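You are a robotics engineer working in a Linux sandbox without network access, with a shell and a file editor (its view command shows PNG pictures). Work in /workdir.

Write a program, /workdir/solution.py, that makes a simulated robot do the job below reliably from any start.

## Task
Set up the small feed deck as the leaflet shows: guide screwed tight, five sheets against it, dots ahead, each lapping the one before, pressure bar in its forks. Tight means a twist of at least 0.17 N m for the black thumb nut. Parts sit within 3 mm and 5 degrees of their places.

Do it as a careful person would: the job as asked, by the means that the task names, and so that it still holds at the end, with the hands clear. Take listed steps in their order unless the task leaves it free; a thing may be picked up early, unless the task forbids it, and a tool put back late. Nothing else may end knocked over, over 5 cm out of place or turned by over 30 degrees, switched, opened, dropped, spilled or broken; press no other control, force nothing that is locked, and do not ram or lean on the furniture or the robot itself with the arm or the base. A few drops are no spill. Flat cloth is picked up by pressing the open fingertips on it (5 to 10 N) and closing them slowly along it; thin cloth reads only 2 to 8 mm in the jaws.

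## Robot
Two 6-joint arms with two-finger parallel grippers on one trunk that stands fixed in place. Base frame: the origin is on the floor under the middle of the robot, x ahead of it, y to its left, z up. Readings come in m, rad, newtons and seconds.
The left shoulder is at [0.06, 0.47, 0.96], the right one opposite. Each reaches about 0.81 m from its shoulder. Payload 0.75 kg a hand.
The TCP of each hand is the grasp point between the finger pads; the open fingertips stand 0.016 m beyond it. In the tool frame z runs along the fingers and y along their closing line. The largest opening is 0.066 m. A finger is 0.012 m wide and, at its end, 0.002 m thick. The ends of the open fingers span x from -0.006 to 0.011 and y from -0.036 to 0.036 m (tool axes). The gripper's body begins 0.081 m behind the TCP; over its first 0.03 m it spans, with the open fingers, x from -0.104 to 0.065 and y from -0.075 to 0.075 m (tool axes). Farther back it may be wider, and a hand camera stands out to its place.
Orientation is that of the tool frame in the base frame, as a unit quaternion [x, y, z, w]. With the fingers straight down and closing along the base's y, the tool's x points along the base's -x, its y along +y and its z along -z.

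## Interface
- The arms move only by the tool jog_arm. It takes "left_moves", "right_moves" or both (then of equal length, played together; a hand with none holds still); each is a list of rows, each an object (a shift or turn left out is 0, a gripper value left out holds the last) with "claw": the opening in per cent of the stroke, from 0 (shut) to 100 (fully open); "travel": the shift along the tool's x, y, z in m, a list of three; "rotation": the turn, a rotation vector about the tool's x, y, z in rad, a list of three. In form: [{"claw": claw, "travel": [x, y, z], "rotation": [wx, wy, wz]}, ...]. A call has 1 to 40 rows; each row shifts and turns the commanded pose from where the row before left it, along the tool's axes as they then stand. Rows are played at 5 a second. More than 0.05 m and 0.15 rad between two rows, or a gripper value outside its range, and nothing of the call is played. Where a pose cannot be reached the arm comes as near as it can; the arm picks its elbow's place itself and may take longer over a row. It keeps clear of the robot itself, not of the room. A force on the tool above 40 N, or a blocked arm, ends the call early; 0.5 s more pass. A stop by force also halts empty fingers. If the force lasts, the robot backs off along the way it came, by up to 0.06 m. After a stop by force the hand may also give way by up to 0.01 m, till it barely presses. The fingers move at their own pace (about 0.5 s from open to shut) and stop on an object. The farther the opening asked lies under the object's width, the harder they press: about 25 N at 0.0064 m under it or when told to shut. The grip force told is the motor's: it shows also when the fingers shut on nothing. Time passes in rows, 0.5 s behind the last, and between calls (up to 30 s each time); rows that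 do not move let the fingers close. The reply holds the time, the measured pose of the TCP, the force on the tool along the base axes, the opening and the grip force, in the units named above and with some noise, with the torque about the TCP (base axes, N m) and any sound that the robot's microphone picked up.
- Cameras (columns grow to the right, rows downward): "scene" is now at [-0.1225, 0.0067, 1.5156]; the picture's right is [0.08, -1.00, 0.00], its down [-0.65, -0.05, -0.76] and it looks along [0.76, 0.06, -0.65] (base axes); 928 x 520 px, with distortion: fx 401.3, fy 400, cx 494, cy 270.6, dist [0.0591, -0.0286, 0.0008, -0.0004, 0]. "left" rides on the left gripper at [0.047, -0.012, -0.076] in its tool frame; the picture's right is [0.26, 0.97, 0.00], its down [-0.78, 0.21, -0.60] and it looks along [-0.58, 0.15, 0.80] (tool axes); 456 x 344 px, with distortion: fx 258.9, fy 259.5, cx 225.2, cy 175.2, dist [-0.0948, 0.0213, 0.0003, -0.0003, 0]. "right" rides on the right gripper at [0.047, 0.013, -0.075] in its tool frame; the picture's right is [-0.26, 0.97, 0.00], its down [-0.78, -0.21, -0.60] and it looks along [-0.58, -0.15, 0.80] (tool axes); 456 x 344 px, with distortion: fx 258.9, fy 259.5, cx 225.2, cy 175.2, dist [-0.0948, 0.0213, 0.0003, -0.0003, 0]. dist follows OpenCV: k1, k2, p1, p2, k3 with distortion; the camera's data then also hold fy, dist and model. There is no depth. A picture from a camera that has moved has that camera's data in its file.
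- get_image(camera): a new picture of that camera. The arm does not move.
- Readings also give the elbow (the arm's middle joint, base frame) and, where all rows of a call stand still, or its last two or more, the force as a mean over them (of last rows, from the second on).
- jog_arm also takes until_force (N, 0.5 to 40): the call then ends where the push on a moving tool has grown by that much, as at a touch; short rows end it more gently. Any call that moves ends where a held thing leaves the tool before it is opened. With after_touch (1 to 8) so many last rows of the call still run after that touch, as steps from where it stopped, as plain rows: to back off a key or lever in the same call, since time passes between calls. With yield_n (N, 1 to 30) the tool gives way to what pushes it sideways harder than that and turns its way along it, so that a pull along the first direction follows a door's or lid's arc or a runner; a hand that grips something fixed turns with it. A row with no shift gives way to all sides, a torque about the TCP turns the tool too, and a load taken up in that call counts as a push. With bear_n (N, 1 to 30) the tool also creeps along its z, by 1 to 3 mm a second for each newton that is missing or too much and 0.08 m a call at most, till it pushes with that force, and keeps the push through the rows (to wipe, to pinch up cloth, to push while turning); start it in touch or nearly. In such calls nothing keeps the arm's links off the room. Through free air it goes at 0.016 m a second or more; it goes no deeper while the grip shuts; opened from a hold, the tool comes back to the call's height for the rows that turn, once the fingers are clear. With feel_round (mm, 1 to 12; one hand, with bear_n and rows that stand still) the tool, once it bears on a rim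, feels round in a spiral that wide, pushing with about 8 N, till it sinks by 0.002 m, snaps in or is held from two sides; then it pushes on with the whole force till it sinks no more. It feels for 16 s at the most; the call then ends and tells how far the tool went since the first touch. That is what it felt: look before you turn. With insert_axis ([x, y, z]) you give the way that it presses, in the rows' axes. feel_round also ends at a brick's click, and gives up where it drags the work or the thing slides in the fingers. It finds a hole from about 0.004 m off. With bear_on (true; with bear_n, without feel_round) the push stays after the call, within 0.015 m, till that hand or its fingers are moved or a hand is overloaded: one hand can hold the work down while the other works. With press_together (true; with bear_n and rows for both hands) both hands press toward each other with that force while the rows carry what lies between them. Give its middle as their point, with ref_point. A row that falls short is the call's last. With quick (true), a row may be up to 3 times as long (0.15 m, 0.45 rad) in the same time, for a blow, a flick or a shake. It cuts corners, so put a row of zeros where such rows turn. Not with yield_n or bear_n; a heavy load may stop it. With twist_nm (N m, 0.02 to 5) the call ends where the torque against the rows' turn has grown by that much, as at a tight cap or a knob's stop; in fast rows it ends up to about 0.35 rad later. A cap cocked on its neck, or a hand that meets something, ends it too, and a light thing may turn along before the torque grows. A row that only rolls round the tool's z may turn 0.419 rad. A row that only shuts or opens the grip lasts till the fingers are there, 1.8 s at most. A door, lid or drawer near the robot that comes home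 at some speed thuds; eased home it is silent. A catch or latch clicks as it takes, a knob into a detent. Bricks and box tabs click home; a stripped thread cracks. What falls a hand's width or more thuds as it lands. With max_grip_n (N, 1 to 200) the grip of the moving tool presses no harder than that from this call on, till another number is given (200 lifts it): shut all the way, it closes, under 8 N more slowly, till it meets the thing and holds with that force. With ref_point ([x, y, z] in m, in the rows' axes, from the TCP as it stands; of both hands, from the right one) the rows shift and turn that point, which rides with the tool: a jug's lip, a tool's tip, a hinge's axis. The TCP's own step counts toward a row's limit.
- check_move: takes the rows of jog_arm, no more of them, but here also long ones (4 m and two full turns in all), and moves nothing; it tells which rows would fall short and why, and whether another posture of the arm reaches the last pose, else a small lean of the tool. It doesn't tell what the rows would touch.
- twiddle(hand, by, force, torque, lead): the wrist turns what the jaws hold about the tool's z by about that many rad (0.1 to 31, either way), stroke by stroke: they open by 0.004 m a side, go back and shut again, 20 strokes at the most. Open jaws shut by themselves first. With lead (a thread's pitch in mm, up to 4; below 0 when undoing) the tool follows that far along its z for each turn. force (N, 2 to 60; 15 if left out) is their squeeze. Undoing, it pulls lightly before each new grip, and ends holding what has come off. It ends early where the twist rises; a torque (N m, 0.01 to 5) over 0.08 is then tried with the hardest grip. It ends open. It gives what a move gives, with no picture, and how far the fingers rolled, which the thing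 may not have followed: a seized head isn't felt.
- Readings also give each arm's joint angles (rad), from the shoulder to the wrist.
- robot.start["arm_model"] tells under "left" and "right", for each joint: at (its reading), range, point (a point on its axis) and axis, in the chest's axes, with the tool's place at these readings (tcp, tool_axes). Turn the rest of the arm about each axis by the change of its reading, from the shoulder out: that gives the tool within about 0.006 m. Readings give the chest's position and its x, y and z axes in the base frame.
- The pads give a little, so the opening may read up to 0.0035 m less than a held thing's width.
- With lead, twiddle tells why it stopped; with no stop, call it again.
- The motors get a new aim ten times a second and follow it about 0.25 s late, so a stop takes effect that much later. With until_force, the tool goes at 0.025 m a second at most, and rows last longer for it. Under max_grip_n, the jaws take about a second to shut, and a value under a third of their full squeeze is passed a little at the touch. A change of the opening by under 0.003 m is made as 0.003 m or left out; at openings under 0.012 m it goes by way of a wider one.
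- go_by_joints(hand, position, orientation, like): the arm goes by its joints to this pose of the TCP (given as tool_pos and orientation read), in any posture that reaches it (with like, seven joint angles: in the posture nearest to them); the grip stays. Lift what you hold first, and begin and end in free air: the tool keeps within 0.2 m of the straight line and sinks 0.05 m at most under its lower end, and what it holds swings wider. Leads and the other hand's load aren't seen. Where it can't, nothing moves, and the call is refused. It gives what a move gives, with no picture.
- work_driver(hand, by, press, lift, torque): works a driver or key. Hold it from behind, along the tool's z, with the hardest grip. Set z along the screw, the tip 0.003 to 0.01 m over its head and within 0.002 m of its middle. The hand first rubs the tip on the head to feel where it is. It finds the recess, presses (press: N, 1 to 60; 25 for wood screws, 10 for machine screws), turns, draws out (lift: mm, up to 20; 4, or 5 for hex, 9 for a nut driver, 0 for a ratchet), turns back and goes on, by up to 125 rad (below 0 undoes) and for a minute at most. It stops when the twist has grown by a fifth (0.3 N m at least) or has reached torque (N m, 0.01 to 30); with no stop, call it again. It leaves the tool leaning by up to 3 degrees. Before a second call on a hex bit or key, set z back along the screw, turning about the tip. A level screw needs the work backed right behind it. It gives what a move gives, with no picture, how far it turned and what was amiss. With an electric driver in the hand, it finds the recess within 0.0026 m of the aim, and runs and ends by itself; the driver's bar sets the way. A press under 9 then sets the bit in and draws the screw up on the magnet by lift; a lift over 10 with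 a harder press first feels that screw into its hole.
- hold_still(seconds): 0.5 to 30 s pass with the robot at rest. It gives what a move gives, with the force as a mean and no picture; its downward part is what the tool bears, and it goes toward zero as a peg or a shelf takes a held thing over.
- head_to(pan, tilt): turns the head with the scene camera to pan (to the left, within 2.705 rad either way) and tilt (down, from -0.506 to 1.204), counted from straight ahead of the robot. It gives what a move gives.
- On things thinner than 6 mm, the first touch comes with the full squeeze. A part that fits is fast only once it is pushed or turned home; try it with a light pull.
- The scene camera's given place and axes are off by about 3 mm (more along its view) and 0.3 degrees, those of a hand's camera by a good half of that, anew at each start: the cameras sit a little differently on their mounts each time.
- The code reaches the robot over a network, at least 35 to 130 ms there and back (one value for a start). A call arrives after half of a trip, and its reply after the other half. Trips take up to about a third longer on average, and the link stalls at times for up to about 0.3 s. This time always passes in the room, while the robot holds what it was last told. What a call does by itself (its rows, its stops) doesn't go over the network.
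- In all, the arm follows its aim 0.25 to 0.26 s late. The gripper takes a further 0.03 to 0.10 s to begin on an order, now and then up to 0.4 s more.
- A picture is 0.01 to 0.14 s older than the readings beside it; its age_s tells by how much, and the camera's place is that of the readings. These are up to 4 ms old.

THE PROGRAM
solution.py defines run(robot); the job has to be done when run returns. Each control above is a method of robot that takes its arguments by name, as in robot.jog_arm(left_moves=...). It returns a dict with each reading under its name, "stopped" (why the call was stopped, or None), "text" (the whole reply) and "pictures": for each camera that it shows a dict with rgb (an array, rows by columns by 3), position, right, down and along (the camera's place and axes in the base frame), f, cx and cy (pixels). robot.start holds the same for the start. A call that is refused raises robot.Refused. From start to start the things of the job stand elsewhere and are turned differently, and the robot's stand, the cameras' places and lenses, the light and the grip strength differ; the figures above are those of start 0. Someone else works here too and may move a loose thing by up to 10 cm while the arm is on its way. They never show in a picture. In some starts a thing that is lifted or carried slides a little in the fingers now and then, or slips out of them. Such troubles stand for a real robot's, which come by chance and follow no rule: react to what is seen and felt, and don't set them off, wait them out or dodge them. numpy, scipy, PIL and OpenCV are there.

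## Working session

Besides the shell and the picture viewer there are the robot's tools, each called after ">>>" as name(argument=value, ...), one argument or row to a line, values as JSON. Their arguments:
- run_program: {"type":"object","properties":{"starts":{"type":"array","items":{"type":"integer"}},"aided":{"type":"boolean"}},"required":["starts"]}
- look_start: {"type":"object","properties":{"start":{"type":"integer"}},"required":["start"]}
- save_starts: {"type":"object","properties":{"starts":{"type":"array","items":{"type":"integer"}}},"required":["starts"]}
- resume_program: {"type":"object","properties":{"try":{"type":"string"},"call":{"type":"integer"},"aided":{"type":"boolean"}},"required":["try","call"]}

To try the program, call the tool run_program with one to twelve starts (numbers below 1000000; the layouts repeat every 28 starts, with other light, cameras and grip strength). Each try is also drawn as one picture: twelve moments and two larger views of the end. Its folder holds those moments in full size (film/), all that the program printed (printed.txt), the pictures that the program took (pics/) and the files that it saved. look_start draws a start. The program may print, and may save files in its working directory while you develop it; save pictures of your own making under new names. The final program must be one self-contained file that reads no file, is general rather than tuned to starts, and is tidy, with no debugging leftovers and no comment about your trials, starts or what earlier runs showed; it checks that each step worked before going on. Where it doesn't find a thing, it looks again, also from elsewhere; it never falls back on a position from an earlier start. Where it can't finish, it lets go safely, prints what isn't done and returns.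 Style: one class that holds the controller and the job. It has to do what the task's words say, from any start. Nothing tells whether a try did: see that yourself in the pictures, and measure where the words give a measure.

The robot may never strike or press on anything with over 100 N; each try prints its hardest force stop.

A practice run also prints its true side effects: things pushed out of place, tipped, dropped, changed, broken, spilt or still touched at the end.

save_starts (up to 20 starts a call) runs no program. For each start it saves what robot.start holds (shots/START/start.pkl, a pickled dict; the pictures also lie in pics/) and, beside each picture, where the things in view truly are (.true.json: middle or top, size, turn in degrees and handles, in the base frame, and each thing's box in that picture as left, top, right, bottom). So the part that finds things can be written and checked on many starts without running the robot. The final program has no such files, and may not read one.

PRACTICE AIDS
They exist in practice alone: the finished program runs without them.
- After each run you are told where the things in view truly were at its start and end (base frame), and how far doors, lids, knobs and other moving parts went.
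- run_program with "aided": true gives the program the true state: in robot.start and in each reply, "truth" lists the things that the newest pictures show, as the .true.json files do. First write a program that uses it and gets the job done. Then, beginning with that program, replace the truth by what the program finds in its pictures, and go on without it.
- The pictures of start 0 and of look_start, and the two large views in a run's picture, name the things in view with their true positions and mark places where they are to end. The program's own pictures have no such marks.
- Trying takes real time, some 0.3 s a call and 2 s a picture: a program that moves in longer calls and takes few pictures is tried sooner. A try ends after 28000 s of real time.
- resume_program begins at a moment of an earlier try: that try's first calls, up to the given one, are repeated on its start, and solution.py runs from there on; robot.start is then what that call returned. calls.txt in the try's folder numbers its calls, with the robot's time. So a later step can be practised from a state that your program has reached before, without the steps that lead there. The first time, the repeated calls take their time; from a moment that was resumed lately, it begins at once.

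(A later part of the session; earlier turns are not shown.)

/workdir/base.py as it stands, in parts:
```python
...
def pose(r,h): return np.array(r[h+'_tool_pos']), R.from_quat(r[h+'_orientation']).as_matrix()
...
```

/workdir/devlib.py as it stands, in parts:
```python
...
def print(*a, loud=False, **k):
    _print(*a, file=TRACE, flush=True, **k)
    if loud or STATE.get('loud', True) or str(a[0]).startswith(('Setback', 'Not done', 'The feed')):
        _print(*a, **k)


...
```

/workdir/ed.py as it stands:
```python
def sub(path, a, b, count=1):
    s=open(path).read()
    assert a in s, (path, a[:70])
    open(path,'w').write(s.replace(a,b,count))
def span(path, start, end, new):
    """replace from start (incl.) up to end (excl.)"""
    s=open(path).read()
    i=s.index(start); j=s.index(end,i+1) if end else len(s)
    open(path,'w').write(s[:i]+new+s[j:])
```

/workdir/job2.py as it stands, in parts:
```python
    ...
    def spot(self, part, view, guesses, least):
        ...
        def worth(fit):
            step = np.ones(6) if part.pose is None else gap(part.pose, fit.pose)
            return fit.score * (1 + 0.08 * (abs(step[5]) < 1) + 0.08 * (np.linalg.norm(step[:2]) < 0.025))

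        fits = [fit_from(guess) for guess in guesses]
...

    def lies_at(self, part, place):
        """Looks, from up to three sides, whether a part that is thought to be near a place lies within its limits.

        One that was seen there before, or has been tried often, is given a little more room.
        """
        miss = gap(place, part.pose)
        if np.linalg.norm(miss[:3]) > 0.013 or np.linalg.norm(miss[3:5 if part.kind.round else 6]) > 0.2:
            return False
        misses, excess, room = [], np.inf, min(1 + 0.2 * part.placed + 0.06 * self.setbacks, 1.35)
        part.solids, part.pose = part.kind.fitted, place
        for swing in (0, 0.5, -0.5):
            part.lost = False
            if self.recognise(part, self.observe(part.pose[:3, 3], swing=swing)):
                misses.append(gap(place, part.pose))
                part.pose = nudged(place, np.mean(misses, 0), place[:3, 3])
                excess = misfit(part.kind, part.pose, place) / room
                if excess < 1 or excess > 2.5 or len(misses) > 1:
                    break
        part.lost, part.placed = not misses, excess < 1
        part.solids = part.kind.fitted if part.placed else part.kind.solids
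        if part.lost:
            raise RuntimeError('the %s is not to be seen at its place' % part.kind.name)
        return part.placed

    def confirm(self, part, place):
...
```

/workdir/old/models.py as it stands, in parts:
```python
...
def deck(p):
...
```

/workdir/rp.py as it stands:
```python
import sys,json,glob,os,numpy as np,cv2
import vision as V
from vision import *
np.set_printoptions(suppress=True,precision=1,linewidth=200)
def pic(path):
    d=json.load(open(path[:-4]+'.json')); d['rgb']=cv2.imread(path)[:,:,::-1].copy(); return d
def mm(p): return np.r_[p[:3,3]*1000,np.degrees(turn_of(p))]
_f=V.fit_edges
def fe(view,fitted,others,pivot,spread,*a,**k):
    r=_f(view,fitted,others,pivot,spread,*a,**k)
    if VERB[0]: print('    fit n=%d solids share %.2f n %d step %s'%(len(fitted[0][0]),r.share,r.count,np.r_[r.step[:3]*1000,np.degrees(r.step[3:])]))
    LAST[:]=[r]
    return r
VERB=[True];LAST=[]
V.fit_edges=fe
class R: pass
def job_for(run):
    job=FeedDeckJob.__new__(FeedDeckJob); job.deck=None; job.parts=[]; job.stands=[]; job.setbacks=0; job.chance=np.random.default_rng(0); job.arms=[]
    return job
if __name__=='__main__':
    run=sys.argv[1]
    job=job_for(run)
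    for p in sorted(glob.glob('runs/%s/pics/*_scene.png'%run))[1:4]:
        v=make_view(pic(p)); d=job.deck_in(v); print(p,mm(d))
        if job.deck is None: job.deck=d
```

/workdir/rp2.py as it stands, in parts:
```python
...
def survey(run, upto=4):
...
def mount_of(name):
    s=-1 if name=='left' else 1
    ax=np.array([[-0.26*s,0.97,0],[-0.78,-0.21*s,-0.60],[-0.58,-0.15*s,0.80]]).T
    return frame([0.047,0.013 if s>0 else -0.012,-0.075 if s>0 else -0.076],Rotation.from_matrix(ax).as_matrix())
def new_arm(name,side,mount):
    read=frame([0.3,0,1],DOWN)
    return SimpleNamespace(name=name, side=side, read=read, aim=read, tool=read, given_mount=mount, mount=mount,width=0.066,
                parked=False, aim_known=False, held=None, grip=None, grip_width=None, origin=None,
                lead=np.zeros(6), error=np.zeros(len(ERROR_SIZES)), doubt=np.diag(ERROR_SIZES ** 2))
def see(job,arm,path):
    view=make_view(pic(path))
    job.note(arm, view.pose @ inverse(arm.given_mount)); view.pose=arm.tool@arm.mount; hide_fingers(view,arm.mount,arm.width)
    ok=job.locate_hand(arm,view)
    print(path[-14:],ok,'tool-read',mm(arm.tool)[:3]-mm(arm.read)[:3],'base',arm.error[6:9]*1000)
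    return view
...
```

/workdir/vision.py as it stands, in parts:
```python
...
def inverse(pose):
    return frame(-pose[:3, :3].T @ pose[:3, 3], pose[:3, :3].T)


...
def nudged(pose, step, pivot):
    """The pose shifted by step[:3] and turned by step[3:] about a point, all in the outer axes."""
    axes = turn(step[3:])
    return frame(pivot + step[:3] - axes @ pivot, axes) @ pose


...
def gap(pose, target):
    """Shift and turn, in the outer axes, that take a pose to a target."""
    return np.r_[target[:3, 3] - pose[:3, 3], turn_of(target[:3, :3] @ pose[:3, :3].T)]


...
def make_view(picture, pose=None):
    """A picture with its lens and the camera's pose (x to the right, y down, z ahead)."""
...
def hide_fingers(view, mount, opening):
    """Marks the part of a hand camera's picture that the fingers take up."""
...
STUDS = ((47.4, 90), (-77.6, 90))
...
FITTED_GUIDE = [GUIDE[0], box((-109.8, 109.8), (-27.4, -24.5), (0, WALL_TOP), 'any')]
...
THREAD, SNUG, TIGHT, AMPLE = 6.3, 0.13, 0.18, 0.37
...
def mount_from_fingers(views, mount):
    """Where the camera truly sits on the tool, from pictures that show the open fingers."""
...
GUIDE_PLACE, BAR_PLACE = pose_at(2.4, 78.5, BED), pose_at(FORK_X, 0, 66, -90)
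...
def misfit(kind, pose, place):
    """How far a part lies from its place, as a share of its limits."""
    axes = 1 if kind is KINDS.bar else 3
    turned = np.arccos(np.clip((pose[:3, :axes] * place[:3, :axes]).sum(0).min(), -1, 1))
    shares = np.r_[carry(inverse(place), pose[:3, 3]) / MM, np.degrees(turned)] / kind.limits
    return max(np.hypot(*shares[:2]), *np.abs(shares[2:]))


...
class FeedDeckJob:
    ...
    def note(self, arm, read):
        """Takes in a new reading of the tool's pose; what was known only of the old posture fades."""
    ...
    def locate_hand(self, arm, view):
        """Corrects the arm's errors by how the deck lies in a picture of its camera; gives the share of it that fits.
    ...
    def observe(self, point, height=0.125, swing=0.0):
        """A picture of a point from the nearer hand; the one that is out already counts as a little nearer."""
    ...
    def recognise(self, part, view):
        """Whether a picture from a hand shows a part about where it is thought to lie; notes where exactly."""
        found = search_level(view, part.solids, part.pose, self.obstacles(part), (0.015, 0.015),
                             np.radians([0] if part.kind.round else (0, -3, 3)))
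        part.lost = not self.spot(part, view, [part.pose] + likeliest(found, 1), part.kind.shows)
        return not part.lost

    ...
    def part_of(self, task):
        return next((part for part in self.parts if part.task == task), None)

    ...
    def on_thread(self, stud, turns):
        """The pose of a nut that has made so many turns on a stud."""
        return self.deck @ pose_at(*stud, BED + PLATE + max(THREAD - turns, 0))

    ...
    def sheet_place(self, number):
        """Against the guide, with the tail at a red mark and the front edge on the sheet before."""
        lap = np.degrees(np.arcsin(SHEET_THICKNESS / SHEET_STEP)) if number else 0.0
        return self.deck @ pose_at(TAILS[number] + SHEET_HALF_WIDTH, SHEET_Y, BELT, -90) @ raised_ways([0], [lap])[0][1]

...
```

View /workdir/v/a.png

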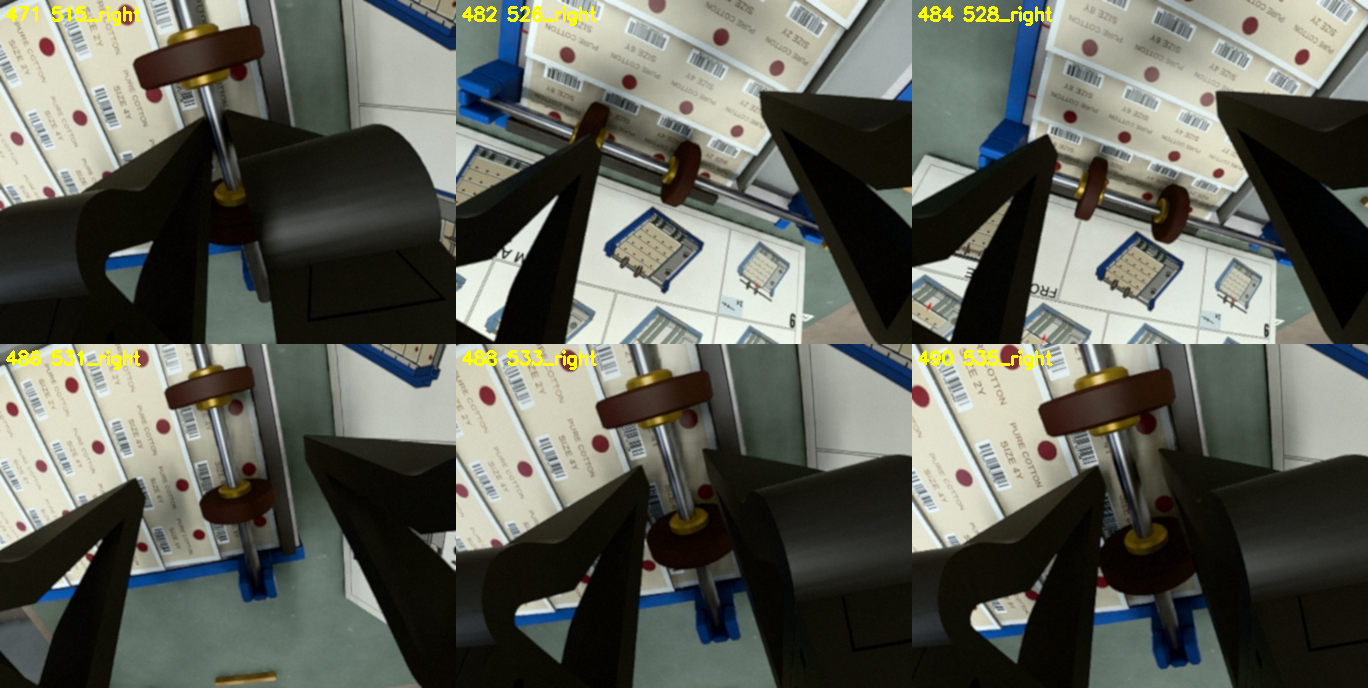

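```bash
cd /workdir && cat > fa.py <<'EOF'
from rp2 import *
import rp
def final_job(run):
    job=survey(run); VERB[0]=False
    job.arms=[]
    for name,side in (('left',-1),('right',1)):
        files=sorted(glob.glob('runs/%s/pics/*_%s.png'%(run,name)))[1:]
        arm=new_arm(name,side,mount_of(name)); job.arms.append(arm)
        shots=[make_view(pic(f)) for f in files[:4]]
        arm.mount=mount_from_fingers(shots,arm.given_mount)
        for view in shots:
            job.note(arm, view.pose @ inverse(arm.given_mount)); view.pose=arm.tool@arm.mount; hide_fingers(view,arm.mount,arm.width); job.locate_hand(arm,view)
    k=lambda n:[p for p in job.parts if p.kind.name==n]
    for i,p in enumerate(k('sheet')): p.pose,p.task,p.placed,p.lost=job.sheet_place(i),i,True,False
    for p,s in zip(k('nut'),STUDS): p.pose,p.landmark,p.lost=job.on_thread(s,THREAD),True,False
    g=k('guide')[0]; g.pose,g.solids=job.deck@GUIDE_PLACE,FITTED_GUIDE
    k('bar')[0].pose=job.deck@BAR_PLACE
    return job
if __name__=='__main__':
    job=final_job('066_start149'); arm=job.arms[1]
    for f in ('526','528'): view=see(job,arm,'runs/066_start149/pics/%s_right.png'%f)
    VERB[0]=True
    s=job.part_of(0); print(job.recognise(s,view),mm(inverse(job.deck)@s.pose))
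EOF
python3 fa.py
```

```text
/526_right.png 0.935064935064935 tool-read [ 1.4 -9.2  6.1] base [8.1 3.8 6.8]
/528_right.png 0.7777777777777778 tool-read [ 1.4 -9.   6.2] base [8.3 3.6 6.6]
    fit n=5 solids share 1.00 n 78 step [ 0.5  0.3 -0.7  0.2  0.1 -0.4]
    fit n=5 solids share 1.00 n 78 step [ 0.5  0.3 -0.7  0.2  0.1 -0.4]
    fit n=5 solids share 0.61 n 59 step [ 6.4 -1.6 -2.7  1.4 -1.1  1.3]
    fit n=5 solids share 0.50 n 64 step [-1.7  0.   1.2 -1.  -1.9 -1.3]
    fit n=5 solids share 0.94 n 88 step [-0.3 -0.   0.3 -1.6 -0.1 -1.1]
    fit n=5 solids share 0.40 n 72 step [ 4.7  2.   0.  -0.3  1.1  0.2]
    fit n=5 solids share 1.00 n 78 step [ 0.4 -0.1 -0.6  1.1  0.   0.7]
    fit n=5 solids share 0.44 n 61 step [-0.7 -0.2  1.1  0.9 -0.2  0.6]
True [100.8   8.5  40.8  -1.2  -1.1 -91.5]
```

```bash
cd /workdir && python3 - <<'EOF'
from ed import *
sub('job2.py',"""            return fit.score * (1 + 0.08 * (abs(step[5]) < 1) + 0.08 * (np.linalg.norm(step[:2]) < 0.025))
""","""            like = 1 + 0.08 * (abs(step[5]) < 1) + 0.08 * (np.linalg.norm(step[:2]) < 0.025)
            return fit.score * fit.share ** 2 * like
""")
span('job2.py',"    def lies_at(self","        part.lost, part.placed = not misses",'''    def lies_at(self, part, place):
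        """Looks, from up to three sides, whether a part that is thought to be near a place lies within its limits.

        One that was seen there before, or has been tried often, is given a little more room; and one picture alone
        is not believed when it shows the former far off.
        """
        miss = gap(place, part.pose)
        if np.linalg.norm(miss[:3]) > 0.013 or np.linalg.norm(miss[3:5 if part.kind.round else 6]) > 0.2:
            return False
        misses, excess, room = [], np.inf, min(1 + 0.2 * part.placed + 0.06 * self.setbacks, 1.35)
        part.solids, part.pose = part.kind.fitted, place
        for swing in (0, 0.5, -0.5):
            part.lost = False
            if not self.recognise(part, self.observe(part.pose[:3, 3], swing=swing)):
                continue
            if part.placed and swing == 0 and misfit(part.kind, part.pose, place) > 2:
                part.pose = place
                continue
            misses.append(gap(place, part.pose))
            part.pose = nudged(place, np.mean(misses, 0), place[:3, 3])
            excess = misfit(part.kind, part.pose, place) / room
            if excess < 1 or excess > 2.5 or len(misses) > 1:
                break
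''')
EOF
./build.sh; python3 unused.py; python3 fa.py | tail -1; cat sv.py | head -40; cat al.py | head -30; grep -n "sheet" runs/047_start106/trace.txt | grep -i "lies_at\|recognise" | tail -12 | cut -c1-130; grep -n "pic .* fit SHEET" runs/047_start106/trace.txt | tail -3
```

```text
1900 solution.py
unused method __init__
True [100.9 -29.5  40.4   0.    0.2 -90.4]
"""offline survey on logged head pictures: python3 sv.py RUNPREFIX..."""
from vision import *
import pickle,glob,sys,time
from multiprocessing import Pool
np.set_printoptions(suppress=True,precision=1,linewidth=200)
class R: pass
def one(d):
    log=pickle.load(open(d+'/log.pkl','rb')); e=log[0]
    if e['cam']!='scene': return d+' -'
    r=R(); r.start=pickle.load(open('shots/0/start.pkl','rb')); job=FeedDeckJob(r); t=time.time()
    view=make_view(e['picture']); job.overview=lambda *a: view; job.calibrate=lambda arm: True
    fits=[]; f0=job.fit_part
    def f(part,*a):
        x=f0(part,*a); fits.append((part,x)); return x
    job.fit_part=f
    job.survey(); out=[]
    for p in job.parts:
        F=[x for q,x in fits if q is p]
        if p.lost: out.append(p.kind.name[0]+'-LOST(%.2f)'%max([x.share for x in F]+[0])); continue
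        T=[t for t in (e['truth'] or []) if p.kind.name in t['name']]
        err=min([np.linalg.norm(np.array(t['centre'][:2])-p.pose[:2,3]) for t in T]+[9])*1000
        s='%s%.2f'%(p.kind.name[0],F[-1].share)
        if not p.kind.round: s+='/%.2f'%(F[-2].score/max(x.score for x in F[:-2]))
        if abs(yaw_of(p.pose))>1: s+='FLIP'
        if T and err>9: s+='ERR%d'%err
        out.append(s)
    return d[5:]+' '+' '.join(out)+' %.0fs'%(time.time()-t)
if __name__=='__main__':
    D=[d for p in sys.argv[1:] for d in sorted(glob.glob('runs/%s*'%p))]
    for o in Pool(4).map(one,D): print(o)
import sys,glob,pickle
from dbg import *
def job_at(d,call):
    cks=sorted([pickle.load(open(f,'rb')) for f in glob.glob(d+'/ck_*.pkl')],key=lambda c:c[0])
    c=[c for c in cks if c[0]<=call]
    job=FeedDeckJob.__new__(FeedDeckJob); vars(job).update(c[-1][1])
    for p in job.parts:
        fitted=p.kind.name=='guide' and p.solids[1].stuff=='any'
        p.kind=getattr(KINDS,p.kind.name); p.solids=p.kind.fitted if fitted else p.kind.solids
    return job
def view_of(e,name):
    f=[f for f in e['fits'] if f['name']==name][-1]
    v=make_view(e['picture'],f['pose']); v.hidden=f['hidden']
    return v,nudged(f['fitted'][0],f['step'],f['pivot'])
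if __name__=='__main__':
    d='runs/047_start106'; L=pickle.load(open(d+'/log.pkl','rb'))
    for i,e in enumerate(L):
        if e['call'] in (384,386,416,418,426,428,497,499,422,424,456,495,491) and any(f['name']=='SHEET' for f in e['fits']):
            job=job_at(d,e['call']); v,pose=view_of(e,'SHEET')
            part=min([p for p in job.parts if p.kind.name=='sheet'],key=lambda p:np.linalg.norm(p.pose[:3,3]-pose[:3,3]))
            if 380<e['call']<419 or e['call'] in (426,428): part=min([p for p in job.parts if p.kind.name=='sheet'],key=lambda p:np.linalg.norm(carry(inverse(job.deck),p.pose[:3,3])[:2]-[-.064,.274]))
            shown=job.shown_edges(part,v); out=[]
            for dx in (0,38,-38):
                f=job.fit_part(part,v,pose@pose_at(dx,0,0),spread_of(4,2,2 if is_level(pose) else 5,3),(7,5,3,2,2),shown)
                out.append('%d: %.2f %4.0f'%(dx,f.share,f.score))
            print(i,e['call'],e['cam'],carry(inverse(job.deck),pose[:3,3])*1000,*out,sep=' | ')
907:  [453-456] lies_at True sheet [-79.06 -29.38  42.97   2.95  -2.91 -89.85]
985:  [491-491] recognise True sheet [100.32 -30.33  41.69  -0.25  -0.21 -89.78]
986:  [489-491] lies_at True sheet [100.32 -30.33  41.69  -0.25  -0.21 -89.78]
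994:  [493-493] recognise True sheet [ 54.77 -30.42  43.29   4.25  -4.61 -89.39]
995:  [491-493] lies_at True sheet [ 54.77 -30.42  43.29   4.25  -4.61 -89.39]
1003:  [495-495] recognise True sheet [ 10.68 -30.4   43.46   3.74  -4.12 -89.77]
1004:  [493-495] lies_at True sheet [ 10.68 -30.4   43.46   3.74  -4.12 -89.77]
1012:  [497-497] recognise False sheet [-34.75 -29.8   42.67   2.6   -2.6  -89.97]
1020:  [499-499] recognise True sheet [-34.6  -31.38  44.35   3.47  -4.91 -90.35]
1021:  [495-499] lies_at True sheet [-34.6  -31.38  44.35   3.47  -4.91 -90.35]
1029:  [501-501] recognise True sheet [-79.55 -29.55  43.86   2.17  -3.2  -90.1 ]
1030:  [499-501] lies_at True sheet [-79.55 -29.55  43.86   2.17  -3.2  -90.1 ]
1026:      pic 83 right fit SHEET share 0.88 n 284 step [-1.8  0.3  0.4  0.1 -1.1 -2.8]
1027:      pic 83 right fit SHEET share 0.03 n 7 step [ 1.1 -0.2 -0.1  0.2 -0.3  0.3]
1028:      pic 83 right fit SHEET share 0.86 n 282 step [-0.1  0.2  0.2  0.3 -0.2 -0.3]
```

```bash
cd /workdir && sed -i 's/if p.kind.name==name.lower()\]/if p.kind.name==name.lower() and p.pose is not None]/' tw.py && sed -i 's/^            dist=lambda/            if not P: continue\n            dist=lambda/' tw.py && time python3 tw.py
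```

```text
2421
power 0 leaves accepted pose 51 stays on twin 157 {'SHEET': 74, 'BAR': 82, 'GUIDE': 1}
    062_start124 96 SHEET twin 1: 0.93 161 vs 1.00 246
    062_start126 73 BAR twin 1: 0.51 140 vs 0.81 252
    062_start126 79 BAR twin 1: 0.51 138 vs 0.78 221
    062_start128 93 BAR twin 1: 0.50 151 vs 0.85 365
    062_start128 94 BAR twin 1: 0.56 156 vs 0.84 221
    062_start128 95 BAR twin 1: 0.51 158 vs 0.75 207
    062_start128 100 BAR twin 1: 0.54 153 vs 0.83 351
    062_start128 106 BAR twin 0: 0.49 135 vs 0.58 173
    062_start128 106 BAR twin 1: 0.49 135 vs 0.83 363
    062_start128 107 SHEET twin 1: 0.98 106 vs 1.00 129
    062_start128 112 BAR twin 0: 0.50 139 vs 0.56 165
    062_start128 112 BAR twin 1: 0.50 139 vs 0.82 356
    062_start129 73 BAR twin 1: 0.49 142 vs 0.79 311
    062_start129 79 BAR twin 1: 0.44 93 vs 0.75 288
    062_start130 87 BAR twin 1: 0.49 120 vs 0.74 225
    062_start130 93 BAR twin 1: 0.51 127 vs 0.71 201
    062_start131 65 BAR twin 1: 0.50 148 vs 0.76 271
    062_start131 66 SHEET twin 1: 0.62 74 vs 1.00 88
    062_start131 71 BAR twin 1: 0.52 162 vs 0.77 270
    062_start135 90 SHEET twin 1: 0.71 74 vs 0.92 145
    050_start112 84 BAR twin 1: 0.48 119 vs 0.76 300
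    050_start112 85 SHEET twin 1: 0.83 121 vs 1.00 182
    050_start113 79 SHEET twin 1: 0.58 31 vs 0.80 86
    050_start114 67 BAR twin 1: 0.51 146 vs 0.79 296
    050_start114 68 SHEET twin 1: 0.88 98 vs 1.00 109
    050_start114 73 BAR twin 1: 0.55 168 vs 0.83 294
    050_start115 101 SHEET twin 1: 0.89 131 vs 0.94 158
    050_start115 106 BAR twin 1: 0.47 117 vs 0.62 155
    050_start116 59 SHEET twin 1: 0.66 256 vs 0.92 475
    050_start116 60 SHEET twin 1: 0.69 252 vs 0.86 294
    050_start116 67 SHEET twin 1: 0.66 306 vs 0.95 530
    050_start116 68 SHEET twin 1: 0.90 245 vs 1.00 392
    050_start116 79 BAR twin 1: 0.48 118 vs 0.73 223
    050_start116 80 SHEET twin 2: 0.45 67 vs 0.85 90
    050_start116 85 BAR twin 1: 0.48 116 vs 0.72 204
    050_start117 66 SHEET twin 1: 0.88 101 vs 1.00 125
    050_start118 75 BAR twin 1: 0.46 106 vs 0.71 230
    050_start118 81 BAR twin 1: 0.54 161 vs 0.84 283
    050_start119 69 BAR twin 0: 0.53 148 vs 0.55 179
    050_start119 69 BAR twin 1: 0.53 148 vs 0.80 286
    050_start119 75 BAR twin 1: 0.52 147 vs 0.82 285
    050_start122 73 BAR twin 1: 0.50 137 vs 0.79 285
    050_start122 79 BAR twin 1: 0.52 144 vs 0.80 274
    050_start123 66 SHEET twin 2: 0.67 128 vs 0.75 168
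    050_start123 87 SHEET twin 2: 0.57 166 vs 0.89 211
    050_start123 102 BAR twin 1: 0.49 139 vs 0.80 305
    047_start106 59 SHEET twin 1: 0.53 114 vs 0.80 276
    047_start106 60 SHEET twin 1: 0.65 158 vs 1.00 364
    047_start106 64 SHEET twin 1: 0.52 111 vs 0.80 279
    047_start106 65 SHEET twin 1: 0.67 168 vs 1.00 352
    047_start106 82 SHEET twin 1: 0.20 -82 vs 0.92 296
power 1 leaves accepted pose 56 stays on twin 110 {'SHEET': 50, 'BAR': 59, 'GUIDE': 1}
power 2 leaves accepted pose 56 stays on twin 109 {'SHEET': 50, 'BAR': 59, 'GUIDE': 0}
    062_start124 96 SHEET twin 1: 0.93 161 vs 1.00 246
    062_start126 73 BAR twin 1: 0.51 140 vs 0.81 252
    062_start126 79 BAR twin 1: 0.51 138 vs 0.78 221
    062_start128 93 BAR twin 1: 0.50 151 vs 0.85 365
    062_start128 94 BAR twin 1: 0.56 156 vs 0.84 221
    062_start128 95 BAR twin 1: 0.51 158 vs 0.75 207
    062_start128 100 BAR twin 1: 0.54 153 vs 0.83 351
    062_start128 106 BAR twin 0: 0.49 135 vs 0.58 173
    062_start128 106 BAR twin 1: 0.49 135 vs 0.83 363
    062_start128 107 SHEET twin 1: 0.98 106 vs 1.00 129
    062_start128 112 BAR twin 0: 0.50 139 vs 0.56 165
    062_start128 112 BAR twin 1: 0.50 139 vs 0.82 356
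    062_start129 73 BAR twin 1: 0.49 142 vs 0.79 311
    062_start129 79 BAR twin 1: 0.44 93 vs 0.75 288
    062_start130 87 BAR twin 1: 0.49 120 vs 0.74 225
    062_start130 93 BAR twin 1: 0.51 127 vs 0.71 201
    062_start131 65 BAR twin 1: 0.50 148 vs 0.76 271
    062_start131 66 SHEET twin 1: 0.62 74 vs 1.00 88
    062_start131 71 BAR twin 1: 0.52 162 vs 0.77 270
    062_start135 90 SHEET twin 1: 0.71 74 vs 0.92 145
    050_start112 84 BAR twin 1: 0.48 119 vs 0.76 300
    050_start112 85 SHEET twin 1: 0.83 121 vs 1.00 182
    050_start113 79 SHEET twin 1: 0.58 31 vs 0.80 86
    050_start114 67 BAR twin 1: 0.51 146 vs 0.79 296
    050_start114 68 SHEET twin 1: 0.88 98 vs 1.00 109
    050_start114 73 BAR twin 0: 0.55 168 vs 0.57 190
    050_start114 73 BAR twin 1: 0.55 168 vs 0.83 294
    050_start115 101 SHEET twin 1: 0.89 131 vs 0.94 158
    050_start115 106 BAR twin 1: 0.47 117 vs 0.62 155
    050_start116 59 SHEET twin 1: 0.66 256 vs 0.92 475
    050_start116 60 SHEET twin 1: 0.69 252 vs 0.86 294
    050_start116 67 SHEET twin 1: 0.66 306 vs 0.95 530
    050_start116 68 SHEET twin 1: 0.90 245 vs 1.00 392
    050_start116 79 BAR twin 1: 0.48 118 vs 0.73 223
    050_start116 80 SHEET twin 2: 0.45 67 vs 0.85 90
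    050_start116 85 BAR twin 1: 0.48 116 vs 0.72 204
    050_start117 66 SHEET twin 1: 0.88 101 vs 1.00 125
    050_start118 75 BAR twin 1: 0.46 106 vs 0.71 230
    050_start118 81 BAR twin 0: 0.54 161 vs 0.56 184
    050_start118 81 BAR twin 1: 0.54 161 vs 0.84 283
    050_start119 69 BAR twin 0: 0.53 148 vs 0.55 179
    050_start119 69 BAR twin 1: 0.53 148 vs 0.80 286
    050_start119 75 BAR twin 1: 0.52 147 vs 0.82 285
    050_start122 73 BAR twin 1: 0.50 137 vs 0.79 285
    050_start122 79 BAR twin 1: 0.52 144 vs 0.80 274
    050_start123 66 SHEET twin 2: 0.67 128 vs 0.75 168
    050_start123 87 SHEET twin 2: 0.57 166 vs 0.89 211
    050_start123 102 BAR twin 1: 0.49 139 vs 0.80 305
    050_start123 104 SHEET twin 1: 0.82 90 vs 1.00 96
    047_start100 81 BAR twin 0: 0.63 251 vs 0.73 285
    047_start100 82 BAR twin 0: 0.70 272 vs 0.83 303
    047_start106 59 SHEET twin 1: 0.53 114 vs 0.80 276
    047_start106 60 SHEET twin 1: 0.65 158 vs 1.00 364
    047_start106 64 SHEET twin 1: 0.52 111 vs 0.80 279
    047_start106 65 SHEET twin 1: 0.67 168 vs 1.00 352
    047_start106 82 SHEET twin 1: 0.20 -82 vs 0.92 296
power 3 leaves accepted pose 57 stays on twin 109 {'SHEET': 50, 'BAR': 59, 'GUIDE': 0}
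real	2m41.575s
user	4m58.410s
sys	0m2.875s
```

```bash
cd /workdir && ls && cat build.sh && ./build.sh && python3 unused.py; wc solution.py; diff <(cat old/v8/solution.py) solution.py
```

```text
a1.py
a2.py
al.py
arm.py
base.py
bias.py
build.sh
cb.pkl
cb.py
cb1.py
ch.py
chk.py
cm.py
core.py
dbg.py
devlib.py
e1.py
e10.py
e11.py
e12.py
e13.py
e14.py
e15.py
e16.py
e17.py
e18.py
e19.py
e2.py
e20.py
e21.py
e22.py
e23.py
e24.py
e25.py
e26.py
e27.py
e28.py
e29.py
e3.py
e30.py
e4.py
e5.py
e6.py
e7.py
e8.py
e9.py
ed.py
ends.txt
fa.py
fs.py
full.py
g1.py
g2.py
gf.py
hs.py
job1.py
job2.py
job3.py
kinds.py
land.py
land2.py
lg.py
main.py
n1.py
nts.py
old
p1.py
p2.py
p3.py
p4.py
p5.py
pics
rp.py
rp2.py
runs
sb.py
sh.py
shapes.py
shots
show.py
sl.py
sl2.py
solution.py
start0
sv.py
t1.py
t2.py
t3.py
t4.py
t5.py
t6.py
top.py
tr.sh
truth.py
tw.pkl
tw.py
unused.py
v
vision.py
wrap.py
zoom.py
#!/bin/sh
# usage: build.sh exp.py  (dev build)   |   build.sh (final build)
cd /workdir
cat core.py shapes.py arm.py kinds.py job[0-9].py > vision.py
if [ -n "$1" ]; then cat vision.py devlib.py "$@" > solution.py; else cat vision.py main.py > solution.py; fi
python3 -c "import ast;ast.parse(open('solution.py').read())" && wc -l solution.py
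1900 solution.py
unused method __init__
 1900 12525 99753 solution.py
1213c1213,1214
<             return fit.score * (1 + 0.08 * (abs(step[5]) < 1) + 0.08 * (np.linalg.norm(step[:2]) < 0.025))
---
>             like = 1 + 0.08 * (abs(step[5]) < 1) + 0.08 * (np.linalg.norm(step[:2]) < 0.025)
>             return fit.score * fit.share ** 2 * like
1315c1316,1317
<         One that was seen there before, or has been tried often, is given a little more room.
---
>         One that was seen there before, or has been tried often, is given a little more room; and one picture alone
>         is not believed when it shows the former far off.
1324,1329c1326,1335
<             if self.recognise(part, self.observe(part.pose[:3, 3], swing=swing)):
<                 misses.append(gap(place, part.pose))
<                 part.pose = nudged(place, np.mean(misses, 0), place[:3, 3])
<                 excess = misfit(part.kind, part.pose, place) / room
<                 if excess < 1 or excess > 2.5 or len(misses) > 1:
<                     break
---
>             if not self.recognise(part, self.observe(part.pose[:3, 3], swing=swing)):
>                 continue
>             if part.placed and swing == 0 and misfit(part.kind, part.pose, place) > 2:
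>                 part.pose = place
>                 continue
>             misses.append(gap(place, part.pose))
>             part.pose = nudged(place, np.mean(misses, 0), place[:3, 3])
>             excess = misfit(part.kind, part.pose, place) / room
>             if excess < 1 or excess > 2.5 or len(misses) > 1:
>                 break
```

```bash
cd /workdir && cat bias.py && tail -15 ends.txt
```

```text
import numpy as np,sys
np.set_printoptions(suppress=True,precision=2,linewidth=160)
E=[]
for l in open(sys.argv[1] if sys.argv[1:] else 'ends.txt'):
    v=[int(x) for x in l.split()]; P=np.array(v[4:],float).reshape(-1,2); d=np.array(v[1:3],float)
    N=P[7:][np.argsort(-P[7:,0])]; S=P[1:6][np.argsort(-P[1:6,0])]
    A=np.array([[0,0],[47.3,90],[-77.7,90]]); B=np.vstack([d,N]); a,b=A-A.mean(0),B-B.mean(0)
    t=np.clip(np.arctan2((a[:,0]*b[:,1]-a[:,1]*b[:,0]).sum(),(a*b).sum()),*np.radians([v[3]+89.5,v[3]+90.5]))
    R=np.array([[np.cos(t),np.sin(t)],[-np.sin(t),np.cos(t)]]); loc=lambda p:(p-B.mean(0))@R.T+A.mean(0)
    E.append(np.vstack([loc(P[:1])-(2.3,78.5),loc(S)-[(100-45*k,-30) for k in range(5)],loc(P[6:7])-(107.3,0),loc(N)-A[1:]]))
    if np.linalg.norm(E[-1],axis=1).max()>2.2: print(v[0],np.linalg.norm(E[-1],axis=1).round(1))
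E=np.array(E); print('mean x',E[:,:,0].mean(0),'\nsd x  ',E[:,:,0].std(0),'\nmean y',E[:,:,1].mean(0),'\nsd y  ',E[:,:,1].std(0))
print('per-try mean of sheets x',E[:,1:6,0].mean(1).round(1))
144 451 -153 -90 453 -75 550 -182 415 -183 370 -183 459 -182 504 -183 558 -153 497 -63 372 -63
145 477 -43 -90 478 36 487 -72 443 -73 397 -73 577 -71 532 -72 584 -43 524 47 399 47
147 450 -98 -90 453 -20 415 -128 460 -128 370 -128 506 -128 550 -128 557 -98 372 -8 497 -8
148 402 57 -89 403 136 503 30 367 27 412 28 458 28 323 26 510 59 447 148 322 146
149 384 -95 -89 384 -17 486 -122 350 -126 304 -127 441 -122 395 -125 491 -91 429 -4 304 -7
150 377 -100 -90 378 -22 475 -130 295 -130 341 -130 431 -130 386 -130 484 -101 299 -10 424 -10
151 447 -46 -90 450 32 455 -76 411 -76 366 -77 545 -75 501 -76 553 -47 369 44 494 44
152 575 -100 -89 577 -22 585 -130 675 -129 497 -131 541 -130 631 -129 681 -99 496 -11 621 -10
153 452 4 -91 455 83 507 -26 372 -24 418 -25 552 -25 462 -25 559 3 375 95 500 94
154 476 -95 -90 478 -17 577 -125 441 -124 395 -124 531 -125 486 -124 584 -95 524 -5 399 -4
155 377 50 -90 379 129 297 20 387 20 342 21 478 19 431 21 484 51 424 140 299 140
156 493 52 -89 493 130 546 23 412 20 459 22 593 24 504 23 599 56 538 143 413 140
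157 377 0 -90 378 79 297 -29 386 -29 341 -29 432 -29 477 -29 483 1 424 90 299 90
158 493 -145 -90 496 -67 594 -175 458 -175 413 -175 503 -175 549 -175 600 -146 540 -55 415 -55
159 427 -50 -90 428 29 436 -79 348 -80 391 -79 527 -79 482 -80 534 -50 349 40 474 40
```

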